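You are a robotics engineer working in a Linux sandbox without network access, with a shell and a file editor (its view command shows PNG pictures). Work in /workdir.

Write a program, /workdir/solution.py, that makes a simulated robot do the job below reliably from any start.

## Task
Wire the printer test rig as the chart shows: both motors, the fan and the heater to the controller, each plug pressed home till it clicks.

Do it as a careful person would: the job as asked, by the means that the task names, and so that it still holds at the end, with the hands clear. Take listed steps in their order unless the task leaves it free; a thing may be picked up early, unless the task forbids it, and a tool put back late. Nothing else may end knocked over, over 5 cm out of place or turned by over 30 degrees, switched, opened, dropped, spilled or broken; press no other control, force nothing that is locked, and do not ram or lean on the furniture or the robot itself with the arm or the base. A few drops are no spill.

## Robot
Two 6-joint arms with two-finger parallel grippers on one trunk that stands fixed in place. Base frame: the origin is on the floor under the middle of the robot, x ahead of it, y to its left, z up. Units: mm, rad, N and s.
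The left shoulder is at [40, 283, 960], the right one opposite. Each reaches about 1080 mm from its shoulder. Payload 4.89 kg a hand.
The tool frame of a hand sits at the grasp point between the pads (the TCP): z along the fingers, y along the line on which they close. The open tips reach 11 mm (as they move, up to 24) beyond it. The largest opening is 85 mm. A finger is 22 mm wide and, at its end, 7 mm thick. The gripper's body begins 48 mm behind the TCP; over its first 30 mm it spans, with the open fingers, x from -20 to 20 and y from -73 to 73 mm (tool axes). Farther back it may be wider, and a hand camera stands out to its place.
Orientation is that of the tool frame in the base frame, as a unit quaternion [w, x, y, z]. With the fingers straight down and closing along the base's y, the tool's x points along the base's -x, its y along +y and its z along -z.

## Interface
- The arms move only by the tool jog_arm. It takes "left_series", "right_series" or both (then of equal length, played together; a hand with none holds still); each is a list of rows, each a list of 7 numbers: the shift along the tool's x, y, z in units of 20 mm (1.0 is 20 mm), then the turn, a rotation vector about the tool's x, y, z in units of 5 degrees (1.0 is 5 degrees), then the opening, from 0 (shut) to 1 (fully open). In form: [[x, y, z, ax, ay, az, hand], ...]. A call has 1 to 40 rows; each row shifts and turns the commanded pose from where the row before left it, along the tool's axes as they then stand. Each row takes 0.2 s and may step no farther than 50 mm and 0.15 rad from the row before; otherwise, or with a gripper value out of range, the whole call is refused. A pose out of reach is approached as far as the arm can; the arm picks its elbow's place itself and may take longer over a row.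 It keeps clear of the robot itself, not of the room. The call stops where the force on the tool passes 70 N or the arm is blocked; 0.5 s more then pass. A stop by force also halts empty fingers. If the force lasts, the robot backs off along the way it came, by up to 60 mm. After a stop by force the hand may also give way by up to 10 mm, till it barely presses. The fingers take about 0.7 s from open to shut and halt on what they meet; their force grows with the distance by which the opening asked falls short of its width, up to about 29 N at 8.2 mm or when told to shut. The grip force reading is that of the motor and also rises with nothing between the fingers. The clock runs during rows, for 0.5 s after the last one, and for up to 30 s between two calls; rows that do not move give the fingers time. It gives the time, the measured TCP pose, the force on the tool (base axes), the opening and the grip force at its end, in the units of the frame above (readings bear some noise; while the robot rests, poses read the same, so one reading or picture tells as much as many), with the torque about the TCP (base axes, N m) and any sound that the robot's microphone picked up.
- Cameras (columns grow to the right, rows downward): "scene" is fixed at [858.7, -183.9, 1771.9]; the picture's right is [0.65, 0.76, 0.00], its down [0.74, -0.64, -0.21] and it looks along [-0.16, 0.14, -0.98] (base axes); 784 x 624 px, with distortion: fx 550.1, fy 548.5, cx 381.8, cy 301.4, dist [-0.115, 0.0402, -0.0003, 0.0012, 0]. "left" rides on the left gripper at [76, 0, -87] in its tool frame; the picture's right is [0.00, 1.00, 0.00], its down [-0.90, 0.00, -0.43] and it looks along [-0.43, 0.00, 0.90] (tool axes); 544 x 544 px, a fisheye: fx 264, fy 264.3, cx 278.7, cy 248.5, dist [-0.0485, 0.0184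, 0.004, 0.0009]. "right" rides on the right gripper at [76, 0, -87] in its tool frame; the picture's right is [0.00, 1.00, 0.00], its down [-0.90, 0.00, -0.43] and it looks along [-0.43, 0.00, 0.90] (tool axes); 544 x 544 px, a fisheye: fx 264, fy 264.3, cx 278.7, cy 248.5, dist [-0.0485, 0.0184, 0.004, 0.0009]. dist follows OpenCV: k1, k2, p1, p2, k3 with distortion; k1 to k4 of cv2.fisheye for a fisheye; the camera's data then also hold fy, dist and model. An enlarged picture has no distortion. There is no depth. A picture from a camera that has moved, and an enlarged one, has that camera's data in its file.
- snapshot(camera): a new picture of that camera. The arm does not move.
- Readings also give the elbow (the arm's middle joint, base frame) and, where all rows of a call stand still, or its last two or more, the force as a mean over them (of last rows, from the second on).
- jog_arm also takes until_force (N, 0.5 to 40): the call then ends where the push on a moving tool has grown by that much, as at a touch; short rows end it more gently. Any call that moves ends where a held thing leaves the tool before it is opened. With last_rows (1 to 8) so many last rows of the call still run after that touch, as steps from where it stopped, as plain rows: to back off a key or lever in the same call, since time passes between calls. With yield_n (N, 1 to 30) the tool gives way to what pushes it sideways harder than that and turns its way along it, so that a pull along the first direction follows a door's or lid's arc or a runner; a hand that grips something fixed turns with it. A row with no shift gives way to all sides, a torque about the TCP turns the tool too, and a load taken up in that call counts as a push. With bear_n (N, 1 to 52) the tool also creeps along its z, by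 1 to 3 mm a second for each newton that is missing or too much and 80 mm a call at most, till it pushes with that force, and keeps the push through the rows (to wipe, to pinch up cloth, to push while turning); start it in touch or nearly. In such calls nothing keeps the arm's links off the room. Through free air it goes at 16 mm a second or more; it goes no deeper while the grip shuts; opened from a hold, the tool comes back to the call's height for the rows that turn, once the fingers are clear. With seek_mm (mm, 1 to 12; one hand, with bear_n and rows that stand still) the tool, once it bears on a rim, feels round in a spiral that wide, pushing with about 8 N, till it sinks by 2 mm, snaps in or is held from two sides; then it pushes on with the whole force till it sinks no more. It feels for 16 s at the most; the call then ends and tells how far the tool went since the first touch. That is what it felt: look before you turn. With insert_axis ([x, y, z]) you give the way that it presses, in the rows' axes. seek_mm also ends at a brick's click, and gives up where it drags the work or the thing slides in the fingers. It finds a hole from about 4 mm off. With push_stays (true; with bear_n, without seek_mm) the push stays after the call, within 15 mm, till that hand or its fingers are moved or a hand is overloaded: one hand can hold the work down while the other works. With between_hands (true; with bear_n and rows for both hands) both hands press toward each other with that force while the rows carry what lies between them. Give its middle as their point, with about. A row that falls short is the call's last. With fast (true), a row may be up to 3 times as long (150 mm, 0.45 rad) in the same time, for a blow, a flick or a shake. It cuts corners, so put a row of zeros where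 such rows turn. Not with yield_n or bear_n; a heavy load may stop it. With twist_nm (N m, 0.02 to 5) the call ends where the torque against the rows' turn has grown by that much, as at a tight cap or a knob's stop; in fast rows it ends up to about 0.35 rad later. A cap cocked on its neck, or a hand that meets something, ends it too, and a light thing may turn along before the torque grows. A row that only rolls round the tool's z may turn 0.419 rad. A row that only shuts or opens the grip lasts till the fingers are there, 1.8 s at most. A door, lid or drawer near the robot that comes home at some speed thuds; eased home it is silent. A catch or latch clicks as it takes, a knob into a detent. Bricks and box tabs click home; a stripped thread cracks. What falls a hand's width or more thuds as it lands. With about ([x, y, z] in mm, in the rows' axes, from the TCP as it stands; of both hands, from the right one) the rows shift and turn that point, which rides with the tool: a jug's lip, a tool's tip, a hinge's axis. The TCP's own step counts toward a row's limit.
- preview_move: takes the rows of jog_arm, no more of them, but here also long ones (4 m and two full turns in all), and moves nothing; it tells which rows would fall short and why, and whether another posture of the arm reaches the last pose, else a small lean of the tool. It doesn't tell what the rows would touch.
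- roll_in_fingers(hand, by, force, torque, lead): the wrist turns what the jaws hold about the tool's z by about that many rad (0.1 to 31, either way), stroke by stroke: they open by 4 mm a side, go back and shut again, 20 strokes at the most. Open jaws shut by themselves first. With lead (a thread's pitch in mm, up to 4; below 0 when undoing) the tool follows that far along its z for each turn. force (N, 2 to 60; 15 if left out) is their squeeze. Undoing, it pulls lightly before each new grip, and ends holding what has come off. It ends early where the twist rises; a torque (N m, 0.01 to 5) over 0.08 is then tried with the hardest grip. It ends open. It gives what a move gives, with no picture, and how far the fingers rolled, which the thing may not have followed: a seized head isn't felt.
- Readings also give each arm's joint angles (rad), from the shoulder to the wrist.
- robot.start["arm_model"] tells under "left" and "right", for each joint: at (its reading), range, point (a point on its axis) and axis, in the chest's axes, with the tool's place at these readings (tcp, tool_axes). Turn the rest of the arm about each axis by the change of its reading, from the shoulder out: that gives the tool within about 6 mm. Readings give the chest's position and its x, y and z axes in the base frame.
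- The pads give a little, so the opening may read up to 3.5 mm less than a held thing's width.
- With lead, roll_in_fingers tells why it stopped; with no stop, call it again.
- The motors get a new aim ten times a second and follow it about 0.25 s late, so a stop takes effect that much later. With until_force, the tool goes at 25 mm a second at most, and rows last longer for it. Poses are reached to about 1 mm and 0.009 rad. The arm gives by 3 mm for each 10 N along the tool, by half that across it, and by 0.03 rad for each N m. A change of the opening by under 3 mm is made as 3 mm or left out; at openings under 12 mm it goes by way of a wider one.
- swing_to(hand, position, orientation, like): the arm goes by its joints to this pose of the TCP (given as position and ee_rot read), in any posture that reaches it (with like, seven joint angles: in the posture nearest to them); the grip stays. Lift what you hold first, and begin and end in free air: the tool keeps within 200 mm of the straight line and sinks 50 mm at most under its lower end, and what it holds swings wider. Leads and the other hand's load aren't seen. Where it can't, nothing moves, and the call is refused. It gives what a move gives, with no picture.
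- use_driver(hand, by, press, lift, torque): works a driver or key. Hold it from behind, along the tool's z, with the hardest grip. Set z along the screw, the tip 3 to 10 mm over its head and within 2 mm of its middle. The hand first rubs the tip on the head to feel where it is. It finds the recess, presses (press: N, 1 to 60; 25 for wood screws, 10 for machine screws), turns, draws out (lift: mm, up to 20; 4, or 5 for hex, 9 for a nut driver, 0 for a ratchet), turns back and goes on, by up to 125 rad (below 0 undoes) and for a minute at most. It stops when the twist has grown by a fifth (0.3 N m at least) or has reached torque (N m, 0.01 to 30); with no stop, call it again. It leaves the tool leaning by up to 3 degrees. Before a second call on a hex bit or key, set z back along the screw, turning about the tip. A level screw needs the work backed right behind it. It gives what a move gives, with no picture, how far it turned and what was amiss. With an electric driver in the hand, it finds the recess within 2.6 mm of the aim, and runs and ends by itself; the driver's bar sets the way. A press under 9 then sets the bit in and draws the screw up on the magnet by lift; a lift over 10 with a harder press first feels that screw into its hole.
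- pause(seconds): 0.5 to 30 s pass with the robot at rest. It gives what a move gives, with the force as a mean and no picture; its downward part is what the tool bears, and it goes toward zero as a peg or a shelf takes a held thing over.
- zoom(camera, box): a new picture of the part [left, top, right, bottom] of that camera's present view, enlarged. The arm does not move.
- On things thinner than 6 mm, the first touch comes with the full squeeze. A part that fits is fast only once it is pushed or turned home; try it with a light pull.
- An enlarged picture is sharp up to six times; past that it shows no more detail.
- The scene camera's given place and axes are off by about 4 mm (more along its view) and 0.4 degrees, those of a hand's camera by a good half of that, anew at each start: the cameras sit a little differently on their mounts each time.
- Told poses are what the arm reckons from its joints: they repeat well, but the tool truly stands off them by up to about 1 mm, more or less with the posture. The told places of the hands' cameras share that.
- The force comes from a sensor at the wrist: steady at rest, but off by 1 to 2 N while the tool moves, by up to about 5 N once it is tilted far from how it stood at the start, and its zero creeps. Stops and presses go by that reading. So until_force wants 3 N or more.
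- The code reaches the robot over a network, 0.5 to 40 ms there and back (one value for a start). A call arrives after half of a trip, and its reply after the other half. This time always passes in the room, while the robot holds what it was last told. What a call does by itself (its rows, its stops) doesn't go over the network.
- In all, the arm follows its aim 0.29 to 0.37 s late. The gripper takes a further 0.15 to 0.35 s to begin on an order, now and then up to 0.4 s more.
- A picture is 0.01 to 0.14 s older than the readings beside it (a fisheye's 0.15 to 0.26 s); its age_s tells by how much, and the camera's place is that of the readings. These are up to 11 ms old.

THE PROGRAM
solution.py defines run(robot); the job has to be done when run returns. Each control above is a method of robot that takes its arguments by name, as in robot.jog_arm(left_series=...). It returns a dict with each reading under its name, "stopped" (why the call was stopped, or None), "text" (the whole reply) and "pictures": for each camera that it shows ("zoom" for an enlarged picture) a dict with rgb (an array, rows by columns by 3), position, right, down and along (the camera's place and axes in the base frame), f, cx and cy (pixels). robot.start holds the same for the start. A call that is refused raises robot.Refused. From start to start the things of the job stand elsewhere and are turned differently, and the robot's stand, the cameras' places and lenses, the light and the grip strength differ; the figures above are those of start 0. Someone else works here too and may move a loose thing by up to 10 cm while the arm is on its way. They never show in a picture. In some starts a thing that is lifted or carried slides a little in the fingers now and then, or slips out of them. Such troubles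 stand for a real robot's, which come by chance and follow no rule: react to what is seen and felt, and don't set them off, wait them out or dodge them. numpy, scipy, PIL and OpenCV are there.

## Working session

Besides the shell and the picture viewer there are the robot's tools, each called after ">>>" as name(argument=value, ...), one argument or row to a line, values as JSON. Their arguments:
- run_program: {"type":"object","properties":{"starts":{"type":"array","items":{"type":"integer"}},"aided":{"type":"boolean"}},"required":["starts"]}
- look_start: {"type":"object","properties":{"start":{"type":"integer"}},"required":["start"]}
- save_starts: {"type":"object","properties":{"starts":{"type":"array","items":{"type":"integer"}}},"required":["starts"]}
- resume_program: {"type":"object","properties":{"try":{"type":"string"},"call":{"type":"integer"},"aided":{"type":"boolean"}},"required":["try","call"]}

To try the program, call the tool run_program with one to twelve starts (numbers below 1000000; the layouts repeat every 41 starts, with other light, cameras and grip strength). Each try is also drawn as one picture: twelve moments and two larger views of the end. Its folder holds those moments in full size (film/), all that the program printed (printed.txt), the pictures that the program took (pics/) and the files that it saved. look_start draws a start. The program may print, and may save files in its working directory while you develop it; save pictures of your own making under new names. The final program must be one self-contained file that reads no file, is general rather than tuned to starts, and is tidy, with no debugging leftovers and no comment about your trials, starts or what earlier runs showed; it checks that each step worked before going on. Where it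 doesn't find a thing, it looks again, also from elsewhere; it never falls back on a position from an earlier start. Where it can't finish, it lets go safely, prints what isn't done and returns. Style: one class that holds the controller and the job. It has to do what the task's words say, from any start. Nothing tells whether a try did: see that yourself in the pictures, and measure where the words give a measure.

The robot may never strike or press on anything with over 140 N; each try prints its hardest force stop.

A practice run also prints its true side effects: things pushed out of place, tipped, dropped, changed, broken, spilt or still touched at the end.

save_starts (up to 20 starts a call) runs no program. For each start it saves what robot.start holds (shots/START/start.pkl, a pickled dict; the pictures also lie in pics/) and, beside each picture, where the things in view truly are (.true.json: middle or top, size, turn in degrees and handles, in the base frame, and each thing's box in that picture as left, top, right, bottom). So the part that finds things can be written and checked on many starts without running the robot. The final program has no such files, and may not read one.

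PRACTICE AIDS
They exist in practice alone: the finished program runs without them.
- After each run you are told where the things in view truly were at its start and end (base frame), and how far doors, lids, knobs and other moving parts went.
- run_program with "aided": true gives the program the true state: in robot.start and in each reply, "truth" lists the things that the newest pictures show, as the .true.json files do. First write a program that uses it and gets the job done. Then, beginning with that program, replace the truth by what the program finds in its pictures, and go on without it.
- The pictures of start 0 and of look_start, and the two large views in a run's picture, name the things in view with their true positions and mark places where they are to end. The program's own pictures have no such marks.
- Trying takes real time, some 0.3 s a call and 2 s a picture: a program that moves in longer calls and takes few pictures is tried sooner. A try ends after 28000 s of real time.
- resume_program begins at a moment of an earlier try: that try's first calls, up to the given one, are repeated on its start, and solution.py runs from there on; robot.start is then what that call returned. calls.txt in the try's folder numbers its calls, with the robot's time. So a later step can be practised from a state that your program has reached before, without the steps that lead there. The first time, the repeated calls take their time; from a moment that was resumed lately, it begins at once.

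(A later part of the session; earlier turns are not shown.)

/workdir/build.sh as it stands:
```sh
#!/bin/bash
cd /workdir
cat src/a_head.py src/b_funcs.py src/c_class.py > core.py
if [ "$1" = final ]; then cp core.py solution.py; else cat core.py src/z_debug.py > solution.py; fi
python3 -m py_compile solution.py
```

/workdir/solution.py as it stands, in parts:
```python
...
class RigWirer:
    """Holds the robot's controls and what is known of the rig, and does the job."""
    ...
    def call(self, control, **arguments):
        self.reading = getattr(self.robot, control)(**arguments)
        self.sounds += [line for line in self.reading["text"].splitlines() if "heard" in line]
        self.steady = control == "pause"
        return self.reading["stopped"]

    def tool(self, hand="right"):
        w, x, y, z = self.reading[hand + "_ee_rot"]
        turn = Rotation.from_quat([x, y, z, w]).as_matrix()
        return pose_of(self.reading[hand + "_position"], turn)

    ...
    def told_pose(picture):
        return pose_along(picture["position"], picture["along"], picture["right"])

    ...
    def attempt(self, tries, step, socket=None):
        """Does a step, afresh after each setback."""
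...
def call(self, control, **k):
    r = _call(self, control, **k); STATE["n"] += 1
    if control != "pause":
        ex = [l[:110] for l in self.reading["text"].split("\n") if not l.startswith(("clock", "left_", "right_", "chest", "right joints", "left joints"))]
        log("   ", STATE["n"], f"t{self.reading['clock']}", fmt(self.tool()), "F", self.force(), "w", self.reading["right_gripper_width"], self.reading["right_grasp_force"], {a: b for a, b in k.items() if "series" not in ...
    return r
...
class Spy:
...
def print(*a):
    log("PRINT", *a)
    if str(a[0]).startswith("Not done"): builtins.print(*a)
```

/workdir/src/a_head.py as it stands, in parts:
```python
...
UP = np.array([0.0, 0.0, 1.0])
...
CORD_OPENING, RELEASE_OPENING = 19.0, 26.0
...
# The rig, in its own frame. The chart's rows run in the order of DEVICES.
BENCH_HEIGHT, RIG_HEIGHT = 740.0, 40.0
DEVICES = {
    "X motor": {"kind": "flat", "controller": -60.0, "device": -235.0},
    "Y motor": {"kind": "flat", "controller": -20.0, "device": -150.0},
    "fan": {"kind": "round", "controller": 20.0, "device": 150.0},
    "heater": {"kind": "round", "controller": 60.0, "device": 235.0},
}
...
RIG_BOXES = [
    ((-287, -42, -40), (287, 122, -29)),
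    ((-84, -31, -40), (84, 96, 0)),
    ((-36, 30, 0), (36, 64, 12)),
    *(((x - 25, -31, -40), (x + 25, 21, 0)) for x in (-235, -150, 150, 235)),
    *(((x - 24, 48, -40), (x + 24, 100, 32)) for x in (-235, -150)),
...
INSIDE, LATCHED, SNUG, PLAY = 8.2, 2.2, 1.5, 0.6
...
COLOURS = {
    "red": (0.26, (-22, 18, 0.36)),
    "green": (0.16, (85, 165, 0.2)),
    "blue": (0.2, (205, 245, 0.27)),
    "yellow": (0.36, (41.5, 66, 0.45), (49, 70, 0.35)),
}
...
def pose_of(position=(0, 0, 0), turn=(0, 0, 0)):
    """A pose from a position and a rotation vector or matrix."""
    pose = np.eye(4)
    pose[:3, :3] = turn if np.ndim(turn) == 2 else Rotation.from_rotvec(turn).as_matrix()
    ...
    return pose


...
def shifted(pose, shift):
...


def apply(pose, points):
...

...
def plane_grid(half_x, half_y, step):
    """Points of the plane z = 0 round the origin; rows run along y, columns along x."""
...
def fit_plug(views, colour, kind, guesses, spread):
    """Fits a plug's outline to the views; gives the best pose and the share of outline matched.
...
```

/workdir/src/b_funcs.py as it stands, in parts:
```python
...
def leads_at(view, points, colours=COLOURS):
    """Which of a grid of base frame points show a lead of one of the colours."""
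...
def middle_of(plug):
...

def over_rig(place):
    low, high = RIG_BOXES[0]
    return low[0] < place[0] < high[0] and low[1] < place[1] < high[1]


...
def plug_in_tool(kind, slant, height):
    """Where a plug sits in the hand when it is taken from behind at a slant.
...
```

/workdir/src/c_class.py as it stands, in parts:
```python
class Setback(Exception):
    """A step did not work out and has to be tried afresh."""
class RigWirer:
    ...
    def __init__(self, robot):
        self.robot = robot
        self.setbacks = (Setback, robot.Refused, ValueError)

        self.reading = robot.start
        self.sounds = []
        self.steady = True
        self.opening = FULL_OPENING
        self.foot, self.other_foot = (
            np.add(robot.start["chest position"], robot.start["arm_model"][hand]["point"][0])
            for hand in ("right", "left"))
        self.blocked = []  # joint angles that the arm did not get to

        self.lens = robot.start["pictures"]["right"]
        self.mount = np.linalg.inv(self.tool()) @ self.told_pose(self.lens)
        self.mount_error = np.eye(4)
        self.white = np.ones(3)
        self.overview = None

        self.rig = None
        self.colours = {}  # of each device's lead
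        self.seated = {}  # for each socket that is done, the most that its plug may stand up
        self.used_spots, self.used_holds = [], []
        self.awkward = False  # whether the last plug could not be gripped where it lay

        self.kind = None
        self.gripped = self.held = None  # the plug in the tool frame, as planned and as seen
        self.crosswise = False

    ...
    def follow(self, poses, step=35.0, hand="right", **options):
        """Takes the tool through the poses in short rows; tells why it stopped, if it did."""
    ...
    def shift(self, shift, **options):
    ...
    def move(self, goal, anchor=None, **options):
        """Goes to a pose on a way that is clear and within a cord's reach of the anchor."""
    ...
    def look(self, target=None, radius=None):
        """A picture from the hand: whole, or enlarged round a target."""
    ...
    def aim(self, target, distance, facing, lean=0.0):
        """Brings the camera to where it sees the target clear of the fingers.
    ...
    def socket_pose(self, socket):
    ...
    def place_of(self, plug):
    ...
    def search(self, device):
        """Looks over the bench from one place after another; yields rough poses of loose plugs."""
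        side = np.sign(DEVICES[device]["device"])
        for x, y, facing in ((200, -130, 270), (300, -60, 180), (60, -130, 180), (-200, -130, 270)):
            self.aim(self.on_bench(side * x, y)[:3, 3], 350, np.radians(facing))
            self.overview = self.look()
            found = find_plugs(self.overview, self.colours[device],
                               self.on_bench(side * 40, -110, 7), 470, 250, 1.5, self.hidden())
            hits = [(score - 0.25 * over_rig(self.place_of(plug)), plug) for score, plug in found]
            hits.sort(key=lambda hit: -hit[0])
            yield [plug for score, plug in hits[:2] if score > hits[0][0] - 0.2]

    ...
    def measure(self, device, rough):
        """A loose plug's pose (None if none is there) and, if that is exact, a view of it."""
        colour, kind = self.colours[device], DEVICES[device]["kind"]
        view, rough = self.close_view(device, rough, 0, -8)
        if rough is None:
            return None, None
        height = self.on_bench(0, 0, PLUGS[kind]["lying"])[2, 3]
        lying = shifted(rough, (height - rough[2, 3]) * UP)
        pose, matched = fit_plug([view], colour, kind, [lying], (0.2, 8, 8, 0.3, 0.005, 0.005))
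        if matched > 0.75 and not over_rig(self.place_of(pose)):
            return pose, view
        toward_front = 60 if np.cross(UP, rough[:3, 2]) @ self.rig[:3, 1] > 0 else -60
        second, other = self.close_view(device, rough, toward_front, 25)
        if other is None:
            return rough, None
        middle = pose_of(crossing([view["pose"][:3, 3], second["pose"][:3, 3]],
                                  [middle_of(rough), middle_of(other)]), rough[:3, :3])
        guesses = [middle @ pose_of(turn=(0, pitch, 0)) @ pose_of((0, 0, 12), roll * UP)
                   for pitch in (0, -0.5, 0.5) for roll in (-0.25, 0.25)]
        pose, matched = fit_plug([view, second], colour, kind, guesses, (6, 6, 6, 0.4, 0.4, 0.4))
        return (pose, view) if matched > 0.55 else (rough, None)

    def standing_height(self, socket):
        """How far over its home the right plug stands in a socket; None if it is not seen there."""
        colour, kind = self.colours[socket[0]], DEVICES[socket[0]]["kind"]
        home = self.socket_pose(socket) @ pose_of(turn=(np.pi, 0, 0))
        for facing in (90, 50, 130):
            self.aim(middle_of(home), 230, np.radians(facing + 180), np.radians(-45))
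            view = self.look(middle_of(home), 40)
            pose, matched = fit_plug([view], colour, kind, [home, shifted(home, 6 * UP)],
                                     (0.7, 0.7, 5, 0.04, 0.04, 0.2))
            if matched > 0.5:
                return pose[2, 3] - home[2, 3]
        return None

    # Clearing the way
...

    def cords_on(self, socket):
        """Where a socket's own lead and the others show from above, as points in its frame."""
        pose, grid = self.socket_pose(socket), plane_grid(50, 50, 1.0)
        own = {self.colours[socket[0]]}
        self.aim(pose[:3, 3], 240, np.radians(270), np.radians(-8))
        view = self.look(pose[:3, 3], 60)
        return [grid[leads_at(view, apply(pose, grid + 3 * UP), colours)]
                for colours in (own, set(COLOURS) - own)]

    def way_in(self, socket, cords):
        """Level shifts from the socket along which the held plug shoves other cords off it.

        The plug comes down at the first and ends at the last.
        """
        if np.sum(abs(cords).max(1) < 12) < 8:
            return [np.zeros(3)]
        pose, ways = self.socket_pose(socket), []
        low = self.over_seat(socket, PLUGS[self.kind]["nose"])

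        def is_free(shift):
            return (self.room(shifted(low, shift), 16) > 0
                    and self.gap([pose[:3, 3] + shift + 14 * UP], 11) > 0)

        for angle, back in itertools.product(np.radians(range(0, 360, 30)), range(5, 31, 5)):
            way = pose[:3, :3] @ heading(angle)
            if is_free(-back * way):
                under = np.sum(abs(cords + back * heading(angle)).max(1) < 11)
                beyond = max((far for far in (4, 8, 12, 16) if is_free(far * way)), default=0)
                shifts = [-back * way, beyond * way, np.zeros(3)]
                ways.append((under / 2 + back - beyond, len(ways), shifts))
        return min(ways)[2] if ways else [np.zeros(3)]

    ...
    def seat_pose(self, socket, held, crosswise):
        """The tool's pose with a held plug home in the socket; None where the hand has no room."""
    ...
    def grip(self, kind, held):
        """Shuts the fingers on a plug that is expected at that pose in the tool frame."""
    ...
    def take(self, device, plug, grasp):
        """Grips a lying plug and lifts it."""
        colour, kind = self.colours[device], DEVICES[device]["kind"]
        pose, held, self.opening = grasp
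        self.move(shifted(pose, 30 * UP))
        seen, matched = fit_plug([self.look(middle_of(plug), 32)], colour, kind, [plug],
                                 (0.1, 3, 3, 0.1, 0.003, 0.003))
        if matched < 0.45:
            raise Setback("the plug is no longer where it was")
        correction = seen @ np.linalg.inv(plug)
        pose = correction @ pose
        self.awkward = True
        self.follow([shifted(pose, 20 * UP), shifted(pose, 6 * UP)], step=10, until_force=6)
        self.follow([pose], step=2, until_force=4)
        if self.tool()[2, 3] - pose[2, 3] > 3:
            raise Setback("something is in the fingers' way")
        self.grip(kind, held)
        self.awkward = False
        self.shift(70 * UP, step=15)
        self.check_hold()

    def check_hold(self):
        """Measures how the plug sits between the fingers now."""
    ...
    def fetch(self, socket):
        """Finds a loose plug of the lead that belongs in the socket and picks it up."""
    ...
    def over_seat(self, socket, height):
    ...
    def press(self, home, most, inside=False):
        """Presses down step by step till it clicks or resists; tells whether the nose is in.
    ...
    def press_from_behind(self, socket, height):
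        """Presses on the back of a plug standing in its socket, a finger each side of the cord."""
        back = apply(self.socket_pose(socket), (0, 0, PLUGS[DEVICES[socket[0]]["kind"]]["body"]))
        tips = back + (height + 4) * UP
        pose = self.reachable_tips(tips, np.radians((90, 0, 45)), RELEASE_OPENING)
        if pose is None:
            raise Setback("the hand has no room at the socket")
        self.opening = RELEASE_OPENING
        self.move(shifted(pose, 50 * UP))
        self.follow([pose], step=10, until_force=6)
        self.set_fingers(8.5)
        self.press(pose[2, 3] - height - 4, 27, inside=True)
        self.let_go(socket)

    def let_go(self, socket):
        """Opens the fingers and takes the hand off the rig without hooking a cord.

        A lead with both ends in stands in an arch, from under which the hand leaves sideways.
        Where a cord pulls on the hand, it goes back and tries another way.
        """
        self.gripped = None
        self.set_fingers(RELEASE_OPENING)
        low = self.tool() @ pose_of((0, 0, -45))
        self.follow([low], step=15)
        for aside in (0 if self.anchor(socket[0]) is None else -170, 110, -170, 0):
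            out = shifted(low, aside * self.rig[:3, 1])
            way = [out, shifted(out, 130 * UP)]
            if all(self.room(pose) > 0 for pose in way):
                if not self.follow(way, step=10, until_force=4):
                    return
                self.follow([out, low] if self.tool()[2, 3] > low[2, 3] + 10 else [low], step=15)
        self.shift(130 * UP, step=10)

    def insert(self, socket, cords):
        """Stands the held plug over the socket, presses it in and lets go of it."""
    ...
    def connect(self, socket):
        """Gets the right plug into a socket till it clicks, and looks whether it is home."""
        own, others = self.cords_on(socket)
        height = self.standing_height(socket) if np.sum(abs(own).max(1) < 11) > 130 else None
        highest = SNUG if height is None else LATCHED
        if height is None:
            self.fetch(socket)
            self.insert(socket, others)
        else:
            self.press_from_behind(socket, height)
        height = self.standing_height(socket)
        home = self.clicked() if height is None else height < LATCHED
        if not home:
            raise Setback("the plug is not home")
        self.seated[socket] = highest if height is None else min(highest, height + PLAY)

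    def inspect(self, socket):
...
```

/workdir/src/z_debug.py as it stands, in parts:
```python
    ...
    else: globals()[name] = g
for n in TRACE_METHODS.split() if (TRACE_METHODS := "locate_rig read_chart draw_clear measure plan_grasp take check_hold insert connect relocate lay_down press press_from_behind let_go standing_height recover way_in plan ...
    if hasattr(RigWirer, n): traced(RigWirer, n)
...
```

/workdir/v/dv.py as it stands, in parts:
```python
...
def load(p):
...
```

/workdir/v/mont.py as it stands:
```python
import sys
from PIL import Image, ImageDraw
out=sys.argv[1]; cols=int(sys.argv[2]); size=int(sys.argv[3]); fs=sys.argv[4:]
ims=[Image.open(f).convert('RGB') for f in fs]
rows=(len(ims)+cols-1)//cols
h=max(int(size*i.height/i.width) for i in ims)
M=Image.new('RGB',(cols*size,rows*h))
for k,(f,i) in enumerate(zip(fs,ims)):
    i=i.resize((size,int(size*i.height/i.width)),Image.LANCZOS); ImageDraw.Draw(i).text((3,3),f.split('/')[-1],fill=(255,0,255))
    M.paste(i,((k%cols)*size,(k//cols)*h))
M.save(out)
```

```bash
cd /workdir && cp -r src backup/src_036 && python3 - <<'EOF'
p='src/c_class.py'; s=open(p).read()
def rep(a,b):
    global s
    assert s.count(a)==1,(s.count(a),a)
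    s=s.replace(a,b)
rep('''        self.used_spots, self.used_holds = [], []
''','''        self.pressed = set()  # sockets whose plug has been pressed from behind
        self.used_spots, self.used_holds = [], []
''')
rep('''            hits = [(score - 0.25 * over_rig(self.place_of(plug)), plug) for score, plug in found]
''','''            hits = [(score + 0.25 * on_bare_bench(self.place_of(plug)), plug)
                    for score, plug in found]
''')
rep('''        for facing in (90, 50, 130):
            self.aim(middle_of(home), 230, np.radians(facing + 180), np.radians(-45))
            view = self.look(middle_of(home), 40)
            pose, matched = fit_plug([view], colour, kind, [home, shifted(home, 6 * UP)],
                                     (0.7, 0.7, 5, 0.04, 0.04, 0.2))
            if matched > 0.5:
                return pose[2, 3] - home[2, 3]
        return None
''','''        best, height = 0.5, None
        for facing in (270, 230, 310):
            self.aim(middle_of(home), 230, np.radians(facing), np.radians(-45))
            view = self.look(middle_of(home), 40)
            pose, matched = fit_plug([view], colour, kind, [home, shifted(home, 6 * UP)],
                                     (0.7, 0.7, 5, 0.04, 0.04, 0.2))
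            if matched > best and pose[2, 3] > home[2, 3] - SNUG:
                best, height = matched, pose[2, 3] - home[2, 3]
            if best > 0.75:
                break
        return height
''')
rep('''    def cords_on(self, socket):
        """Where a socket's own lead and the others show from above, as points in its frame."""
        pose, grid = self.socket_pose(socket), plane_grid(50, 50, 1.0)
        own = {self.colours[socket[0]]}
        self.aim(pose[:3, 3], 240, np.radians(270), np.radians(-8))
        view = self.look(pose[:3, 3], 60)
        return [grid[leads_at(view, apply(pose, grid + 3 * UP), colours)]
                for colours in (own, set(COLOURS) - own)]
''','''    def cords_on(self, socket):
        """Where a socket's own lead and the others show round it, as points in its frame."""
        pose, grid = self.socket_pose(socket), plane_grid(50, 50, 1.0)
        view, own = self.look(pose[:3, 3], 60), {self.colours[socket[0]]}
        return [grid[leads_at(view, apply(pose, grid + 3 * UP), colours)]
                for colours in (own, set(COLOURS) - own)]
''')
rep('''"""Level shifts from the socket along which the held plug shoves other cords off it.''','''"""Level shifts from the socket along which the held plug shoves cords off it.''')
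rep('''        self.press(pose[2, 3] - height - 4, 27, inside=True)
        self.let_go(socket)
''','''        self.press(pose[2, 3] - height - 4, 27, inside=True)
        self.pressed.add(socket)
        self.let_go(socket)

    def pull_out(self, socket, height):
        """Grips a plug that stands in its socket and draws it out."""
        kind = DEVICES[socket[0]]["kind"]
        held = plug_in_tool(kind, np.radians(35), 1.5)
        seats = [self.seat_pose(socket, held, crosswise) for crosswise in (True, False)]
        pose = next((shifted(seat, height * UP) for seat in seats if seat is not None), None)
        self.pressed.remove(socket)
        if pose is None:
            raise Setback("the hand has no room at the socket")
        self.opening = RELEASE_OPENING
        self.move(pose @ pose_of((0, 0, -45)))
        if self.follow([pose], step=5, until_force=5):
            raise Setback("something is in the fingers' way")
        self.grip(kind, held)
        self.shift(30 * UP, step=3)
        self.check_hold()
''')
rep('''            self.check_hold()
            seat = shifted(self.over_seat(socket, 0)''','''            self.check_hold()
            way = self.way_in(socket, np.vstack([cords, self.cords_on(socket)[0]]))
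            seat = shifted(self.over_seat(socket, 0)''')
rep('''        own, others = self.cords_on(socket)
        height = self.standing_height(socket) if np.sum(abs(own).max(1) < 11) > 130 else None
        highest = SNUG if height is None else LATCHED
        if height is None:
            self.fetch(socket)
            self.insert(socket, others)
        else:
            self.press_from_behind(socket, height)
''','''        self.aim(self.socket_pose(socket)[:3, 3], 240, np.radians(270), np.radians(-8))
        own, others = self.cords_on(socket)
        height = self.standing_height(socket) if np.sum(abs(own).max(1) < 11) > 130 else None
        highest = SNUG if height is None else LATCHED
        if height is None:
            self.fetch(socket)
            self.insert(socket, others)
        elif socket in self.pressed:
            self.pull_out(socket, height)
            self.insert(socket, others)
        else:
            self.press_from_behind(socket, height)
''')
rep('''            raise Setback("the plug is not home")
''','''            raise Setback("the plug is not home")
        self.pressed.discard(socket)
''')
open(p,'w').write(s)
p='src/b_funcs.py'; s=open(p).read()
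rep('''def over_rig(place):
    low, high = RIG_BOXES[0]
    return low[0] < place[0] < high[0] and low[1] < place[1] < high[1]
''','''def on_bare_bench(place):
    low, high = RIG_BOXES[0]
    over_rig = low[0] < place[0] < high[0] and low[1] < place[1] < high[1]
    return not over_rig and abs(place[0]) < BENCH_HALF_WIDTH
''')
open(p,'w').write(s)
p='src/c_class.py'; s=open(p).read()
rep("if matched > 0.75 and not over_rig(self.place_of(pose)):","if matched > 0.75 and on_bare_bench(self.place_of(pose)):")
open(p,'w').write(s)
p='src/a_head.py'; s=open(p).read()
rep("BENCH_HEIGHT, RIG_HEIGHT = 740.0, 40.0","BENCH_HEIGHT, BENCH_HALF_WIDTH, RIG_HEIGHT = 740.0, 425.0, 40.0")
open(p,'w').write(s)
p='src/z_debug.py'; s=open(p).read()
rep("press_from_behind let_go","press_from_behind pull_out let_go")
open(p,'w').write(s)
EOF
grep -n over_rig src/*.py; ./build.sh; cat /tmp/h.py | cut -c1-200; cat v/ins.py; sed -n 205,216p runs/036_start84/calls.txt | cut -c1-150; sed -n 246,256p runs/036_start84/calls.txt | cut -c1-150
```

```text
src/b_funcs.py:102:    over_rig = low[0] < place[0] < high[0] and low[1] < place[1] < high[1]
src/b_funcs.py:103:    return not over_rig and abs(place[0]) < BENCH_HALF_WIDTH

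BLOB=b'\x80\x04\x95\x05\x03\x00\x00\x00\x00\x00\x00}\x94(\x8c\x04told\x94\x8c\x16numpy._core.multiarray\x94\x8c\x0c_reconstruct\x94\x93\x94\x8c\x05numpy\x94\x8c\x07ndarray\x94\x93\x94K\x00\x85\x94C\x0

def run(robot):
    robot = Spy(robot)
    v = pickle.load(open("/workdir/runs/031_start82/d/v066_cords_on.pkl", "rb")) if os.path.exists("/workdir/runs/031_start82/d/v066_cords_on.pkl") else pickle.loads(BLOB)
    w = RigWirer.__new__(RigWirer)
    w.robot, w.setbacks, w.sounds, w.opening, w.steady = robot, (Setback, robot.Refused), [], 26.0, False
    w.call("pause", seconds=0.5)
    w.foot, w.other_foot = np.array([60., -420., 960.]), np.array([60., 420., 960.])
    w.lens = robot.snapshot(camera="right")["pictures"]["right"]
    w.mount = np.linalg.inv(w.tool()) @ w.told_pose(w.lens)
    w.mount_error, w.white, w.rig = np.linalg.inv(v["told"]) @ v["pose"], v["white"], v["rig"]
    w.colours = dict(zip(DEVICES, ("red", "green", "blue", "yellow")))
    w.seated = {s: 1.5 for s in v["seated"]}
    w.blocked, w.used_spots, w.used_holds, w.overview, w.awkward, w.kind, w.gripped, w.held, w.crosswise = [], [], [], None, False, None, None, None, False
    s = ("heater", "controller")
    rough = next(w.search("heater"))[0]
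    holds = [h for h in w.find_holds("heater", rough, None) if h[0][2] < 752 and h[0][1] < 20]
    point, axis, trail = min(holds, key=lambda h: abs(h[0][0] - 985))
    pinch = tips_at(point - min(8, point[2] - 740) * UP, np.arctan2(axis[1], axis[0]), np.radians(50))
    w.opening = 19; w.move(shifted(pinch, 50 * UP)); w.follow([shifted(pinch, 6 * UP)]); w.follow([shifted(pinch, -2 * UP)], step=1.5, until_force=3); w.set_fingers(0)
    w.shift((0, 0, 3)); w.shift((60, 0, 0), step=5); w.set_fingers(26); w.shift(70 * UP)
    real = w.search
    def blind(device):
        for found in real(device):
            log("found", [fmt(p) for p in found]); yield []
    w.search = blind
    w.attempt(1, w.connect, s)
    w.search = real
    w.attempt(4, w.connect, s)
    for s in [k for k in w.seated if k[0] == "heater"]: w.attempt(1, w.inspect, s)
    builtins.print(w.seated.keys())
import sys,re
# one line per attempt
for d in sys.argv[1:]:
    print('==',d)
    L=open(d+'/log.txt').read().split('\n'); cur=None; out=[]; ctx=''; hs=[]; pic=''
    for l in L:
        if l.startswith('> connect'):
            if cur: print(cur,' '.join(out))
            cur=re.sub(r'[\[\]]| motor|troller|ice','',l[10:]); out=[]
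        m=re.search(r'pic v(\d+)',l)
        if m: pic=m.group(1)
        m=re.match(r'< cords_on (\d+)',l)
        if m and int(m.group(1))>=8: out.append(f'cover{m.group(1)}@{pic}')
        for k in ('sweep','relocate','lay_down','press_from_behind','draw_clear'):
            if l.startswith('> '+k): out.append(k.upper()+'#'+l.split('#')[-1])
        if l.startswith('> measure'): out.append('m')
        if l.startswith('< twist_in'): out.append('tw'+l[11])
        if 'until_force\': 4} stopped' in l and ctx=='let_go': out.append('HOOK')
        if l.startswith('> '): ctx=l.split()[1]
        if l.startswith('> take'): out.append('take')
        m=re.match(r'< fit_held .*,([-\d.]+),([-\d.]+)\]',l)
        if m: out.append(f"h{pic}:{m.group(2)[1:]}"+('x' if float(m.group(1))>1.5 else ''))
        m=re.match(r'< press (\w+)',l)
        if m: out.append('in' if m.group(1)=='True' else 'RIM')
        m=re.match(r'< standing_height (\S+)',l)
        if m: out.append('sh'+m.group(1)[:4])
        m=re.search(r'heard: (\w+)',l)
        if m: out.append(m.group(1).upper() if m.group(1)!='snap' else '*')
        if l.startswith('! connect'): out.append('!'+l[18:100])
        if l.startswith('real'): out.append(l)
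    print(cur,' '.join(out))
205 327.5 s zoom
206 329.1 s jog_arm
207 330.4 s jog_arm
208 332.4 s jog_arm
209 334.0 s jog_arm
210 335.0 s pause
211 335.1 s zoom
212 342.2 s jog_arm
213 344.0 s jog_arm
214 345.4 s jog_arm
215 346.5 s pause
216 346.5 s zoom
246 413.4 s jog_arm
247 414.4 s pause
248 414.5 s zoom
249 416.0 s jog_arm
250 417.4 s jog_arm
251 419.3 s jog_arm
252 420.3 s pause
253 420.3 s zoom
254 422.2 s jog_arm
255 423.2 s pause
256 423.2 s zoom
```

```bash
cd /workdir && cat > v/harness.py <<'EOF'
# usage: harness.py view.pkl opening < body   -> appends a resume harness to the debug solution
import sys, pickle, subprocess, textwrap
v=pickle.load(open(sys.argv[1],'rb'))
blob=pickle.dumps({k:v[k] for k in ('told','pose','white','rig','seated')})
subprocess.run(['/workdir/build.sh'])
open('/workdir/solution.py','a').write(f'''
BLOB={blob!r}
def run(robot):
    robot = Spy(robot)
    v = pickle.loads(BLOB)
    w = RigWirer.__new__(RigWirer)
    w.robot, w.setbacks, w.sounds, w.opening, w.steady = robot, (Setback, robot.Refused), [], {sys.argv[2]}, False
    w.call("pause", seconds=0.5)
    w.foot, w.other_foot = np.array([60., -420., 960.]), np.array([60., 420., 960.])
    w.lens = robot.snapshot(camera="right")["pictures"]["right"]
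    w.mount = np.linalg.inv(w.tool()) @ w.told_pose(w.lens)
    w.mount_error, w.white, w.rig = np.linalg.inv(v["told"]) @ v["pose"], v["white"], v["rig"]
    w.colours = dict(zip(DEVICES, ("red", "green", "blue", "yellow")))
    w.seated, w.pressed = {{s: 1.5 for s in v["seated"]}}, set()
    w.blocked, w.used_spots, w.used_holds, w.overview, w.awkward, w.kind, w.gripped, w.held, w.crosswise = [], [], [], None, False, None, None, None, False
'''+textwrap.indent(sys.stdin.read(),'    '))
EOF
python3 v/harness.py runs/036_start84/d/v048_cords_on.pkl 26.0 <<'EOF'
s = ("fan", "device")
w.pressed.add(s)
w.attempt(3, w.connect, s)
builtins.print(w.seated)
for s in (("Y motor", "controller"), ("X motor", "device")):
    del w.seated[s]
    w.pressed.add(s)
    w.attempt(2, w.connect, s)
for s in sorted(w.seated): w.attempt(1, w.inspect, s)
builtins.print(w.seated)
EOF
python3 -m py_compile solution.py; python3 - <<'EOF'
import pickle
s=pickle.load(open('/workdir/shots/0/start.pkl','rb')) if __import__('os').path.exists('/workdir/shots/0/start.pkl') else None
print(s and (s['chest position'], s['arm_model']['right']['point'][0]))
EOF
```

```text
([0.0, -0.2, 960.1], [60.0, -420.0, 0.0])
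```

>>> resume_program(
  try="036_start84",
  call=250,
  aided=true,
)

```text
start 84: the program ran to its end; ended at 607 s after 128 calls; force stops 0; side effects: none; picture: runs/037_start84/film.png
truly, at the start (base frame, mm): red lead middle [366.0, -177.0, 743.0]; red plug middle [261.0, -136.0, 747.0], turned -32.0 degrees; red plug middle [285.0, -99.0, 747.0], turned -24.0 degrees; green lead middle [502.0, 1.0, 743.0]; green plug middle [405.0, -52.0, 747.0], turned 19.0 degrees; green plug middle [387.0, -12.0, 747.0], turned 46.0 degrees; blue lead middle [880.0, -94.0, 742.0]; blue plug middle [971.0, -157.0, 746.0], turned 147.0 degrees; blue plug middle [989.0, -119.0, 746.0], turned -44.0 degrees; yellow lead middle [885.0, -46.0, 744.0]; yellow plug middle [998.0, -31.0, 746.0], turned 22.0 degrees; yellow plug middle [978.0, 9.0, 746.0], turned 142.0 degrees; wiring chart middle [613.0, 334.0, 873.0], turned -1.0 degrees
truly, at the end (base frame, mm): red lead middle [488.0, 62.0, 881.0]; red plug middle [570.0, 82.0, 790.0], turned 1.0 degrees; red plug middle [395.0, 82.0, 790.0], turned 0.0 degrees; green lead middle [555.0, 137.0, 814.0]; green plug middle [610.0, 82.0, 790.0], turned -180.0 degrees; green plug middle [480.0, 82.0, 790.0], turned 0.0 degrees; blue lead middle [820.0, 22.0, 769.0]; blue plug middle [780.0, 82.0, 792.0], turned -91.0 degrees; blue plug middle [950.0, -80.0, 746.0], turned 45.0 degrees; yellow lead middle [883.0, 3.0, 744.0]; yellow plug middle [995.0, -28.0, 746.0], turned 76.0 degrees; yellow plug middle [986.0, 10.0, 746.0], turned 77.0 degrees; wiring chart middle [613.0, 334.0, 873.0], turned -1.0 degrees
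{('Y motor', 'device'): 1.5, ('X motor', 'controller'): 1.5, ('X motor', 'device'): 1.5, ('Y motor', 'controller'): 1.5, ('fan', 'device'): np.float64(0.7095640570999876)}
{('Y motor', 'device'): 1.5, ('X motor', 'controller'): 1.5, ('fan', 'device'): np.float64(0.7095640570999876), ('Y motor', 'controller'): np.float64(0.8780893582230419), ('X motor', 'device'): np.float64(0.817557744803571)}
```

```bash
cd /workdir && python3 v/ins.py runs/037_start84; awk '/> connect/{c++} c==1' runs/037_start84/log.txt | grep -v "truth in" | sed -E 's/z\[[^]]*\]x\[[^]]*\]//g' | cut -c1-130; ls runs/037_start84/d | grep png | tr '\n' ' '; python3 v/mont.py /tmp/m.png 4 420 $(ls runs/037_start84/d/*.png | sed -n 3,6p)
```

```text
== runs/037_start84
fan,dev #1 sh2.75 POP h003:.65 h004:.66 * in sh0.11
Y,con #41 sh0.28 POP h011:.60x h012:.60x * in sh0.28
X,dev #75 sh0.35 POP h017:.67x h018:.66x * in sh0.22 sh-0.1 sh0.17 sh-0.1 sh0.11 sh0.08
> connect [fan,device] #1
    2 t420.5 P[780.7 100.7 934.9] F [-0.3 -0.6  0.1] w 25.9 0.1 
> cords_on [fan,device] #2
    pic v001_cords_on
< cords_on 0 243
> standing_height [fan,device] #4
    5 t423.5 P[780.5  12.2 921.9] F [0.3 0.7 0.9] w 25.9 0.0 
    pic v002_standing_height
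< fit_plug [P[779.8  82.1 783.6],0.82]
< standing_height 2.75
> pull_out [fan,device] 2.75 #7
    8 t425.9 P[780.8  38.2 851. ] F [-0.2  0.2  0.5] w 25.9 0.1 
    9 t428.5 P[780.3  63.8 814.6] F [-0.1 -0.3  0.6] w 25.9 0.0 {'until_force': 5}
    10 t430.5 P[780.3  63.8 814.8] F [-0.1  0.   1. ] w 14.1 42.2 
    11 t433.1 P[780.2  63.6 844.4] F [ 0.3  0.2 -0.2] w 14.1 41.7  heard: pop
> check_hold #11
    pic v003_check_hold
< fit_held [P[780.3  81.8 812.8],0.00,0.65]
> insert [fan,device] #13
> way_in [fan,device] #13
< way_in [[0. 0. 0.]]
    14 t438.3 P[781.  -25.4 882.8] F [ 0.   0.3 -0.4] w 14.1 41.6 
    15 t440.2 P[780.5  65.1 882.5] F [-0.1 -0.1  0.1] w 14.1 42.2 
    16 t441.8 P[780.2  64.4 831.2] F [0.  0.6 0.3] w 14.1 41.9 
> check_hold #16
    pic v004_check_hold
< fit_held [P[780.1  81.8 799. ],0.00,0.66]
> cords_on [fan,device] #18
    pic v005_cords_on
< cords_on 0 78
> way_in [fan,device] #19
< way_in [[-10.   0.  -0.],[16. -0.  0.],[0. 0. 0.]]
    20 t449.4 P[781.   65.2 823.7] F [0.5 0.5 0.2] w 14.1 41.9 
> press 812.81 20 #20
    21 t450.6 P[780.6  64.3 821.2] F [-0.6  0.8  2.6] w 14.1 41.5 
    22 t451.6 P[780.6  64.5 820.2] F [-0.4  0.   4.7] w 14.1 42.0 
    23 t452.7 P[780.3  64.4 819.3] F [-0.9  0.7  7.2] w 14.1 42.2 
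    24 t453.7 P[780.6  64.3 818.1] F [-1.5  0.7  8.2] w 14.1 42.1 
    25 t454.7 P[780.6  64.1 817.5] F [-2.   0.8 10.8] w 14.1 41.5 
    26 t455.8 P[780.4  64.1 817.1] F [-0.6 -0.1 12.5] w 14.1 42.0 
    27 t456.8 P[780.3  64.2 816.5] F [-1.5 -0.8 15.2] w 14.1 41.8 
    28 t457.8 P[780.2  64.2 812.5] F [ 0.9  0.8 12.6] w 14.1 42.0  heard: snap
    29 t458.9 P[780.3  64.5 812.6] F [2.9 0.3 3.3] w 14.1 42.1 
< press True
> let_go [fan,device] #29
    30 t460.7 P[779.4  64.2 811.5] F [-0.2  0.2  1. ] w 26.4 0.0 
    31 t462.1 P[779.8  39.5 848.4] F [ 0.   0.5 -0.1] w 26.4 0.1 
    32 t468.1 P[778.7  38.5 979. ] F [0.2 0.3 0.3] w 26.4 0.0 {'until_force': 4}
> standing_height [fan,device] #32
    33 t469.2 P[779.5  12.5 921.7] F [0.2 0.5 0.8] w 26.4 0.0 
    pic v006_standing_height
< fit_plug [P[780.3  82.2 781.4],0.58]
    36 t472.6 P[735.8  28.4 921.4] F [0.4 0.4 0.9] w 26.4 0.0 
    pic v007_standing_height
< fit_plug [P[780.6  82.1 781. ],0.74]
    39 t477.2 P[809.5  18.1 920.5] F [0.3 0.4 0.1] w 26.4 0.0 
    pic v008_standing_height
< fit_plug [P[780.6  82.2 781. ],0.95]
< standing_height 0.11
v001_cords_on.png v002_standing_height.png v003_check_hold.png v004_check_hold.png v005_cords_on.png v006_standing_height.png v007_standing_height.png v008_standing_height.png v009_cords_on.png v010_standing_height.png v011_check_hold.png v012_check_hold.png v013_cords_on.png v014_standing_height.png v015_cords_on.png v016_standing_height.png v017_check_hold.png v018_check_hold.png v019_cords_on.png v020_standing_height.png v021_standing_height.png v022_standing_height.png v023_standing_height.png v024_standing_height.png v025_standing_height.png v026_standing_height.png 
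```

View /tmp/m.png

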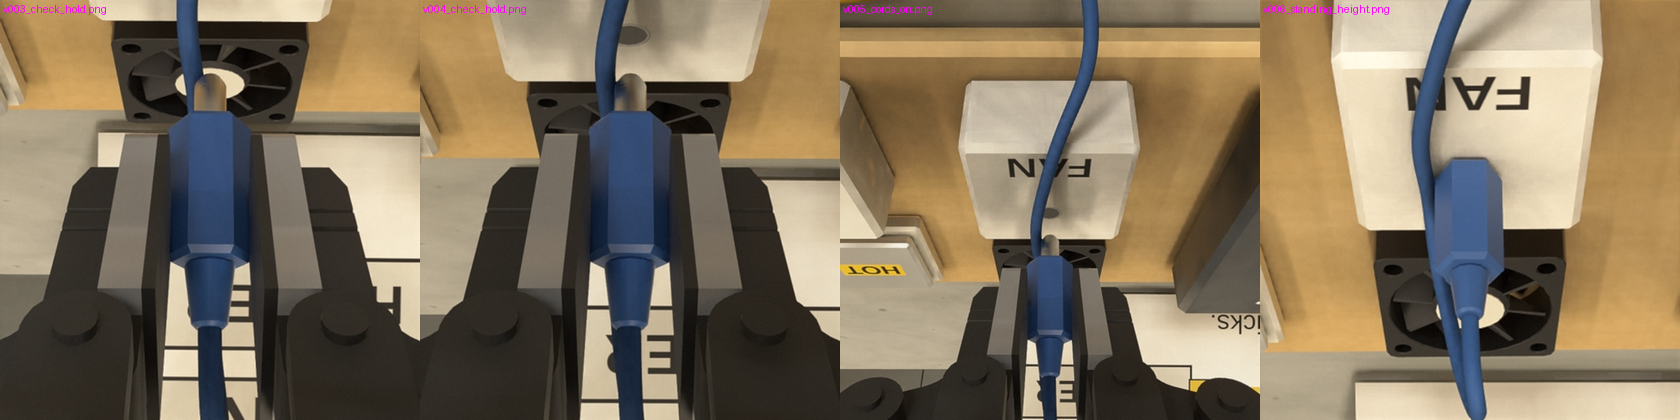

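```bash
cd /workdir && python3 - <<'EOF'
p='src/c_class.py'; s=open(p).read()
a='''                beyond = max((far for far in (4, 8, 12, 16) if is_free(far * way)), default=0)
'''
b='''                beyond = max((far for far in range(4, 25, 4) if is_free(far * way)), default=0)
'''
assert a in s
s=s.replace(a,b); open(p,'w').write(s)
s=open('v/ins.py').read()
s=s.replace("'press_from_behind','draw_clear'","'press_from_behind','pull_out'")
s=s.replace("        if l.startswith('> measure')","        if l.startswith('< way_in') and '],[' in l: out.append('SWEEP@'+pic)\n        if l.startswith('> measure')")
s=s.replace("        if m and int(m.group(1))>=8: out.append(f'cover{m.group(1)}@{pic}')\n","")
open('v/ins.py','w').write(s)
EOF
./build.sh; awk 'length>100' core.py
```

```text
(no output)
```

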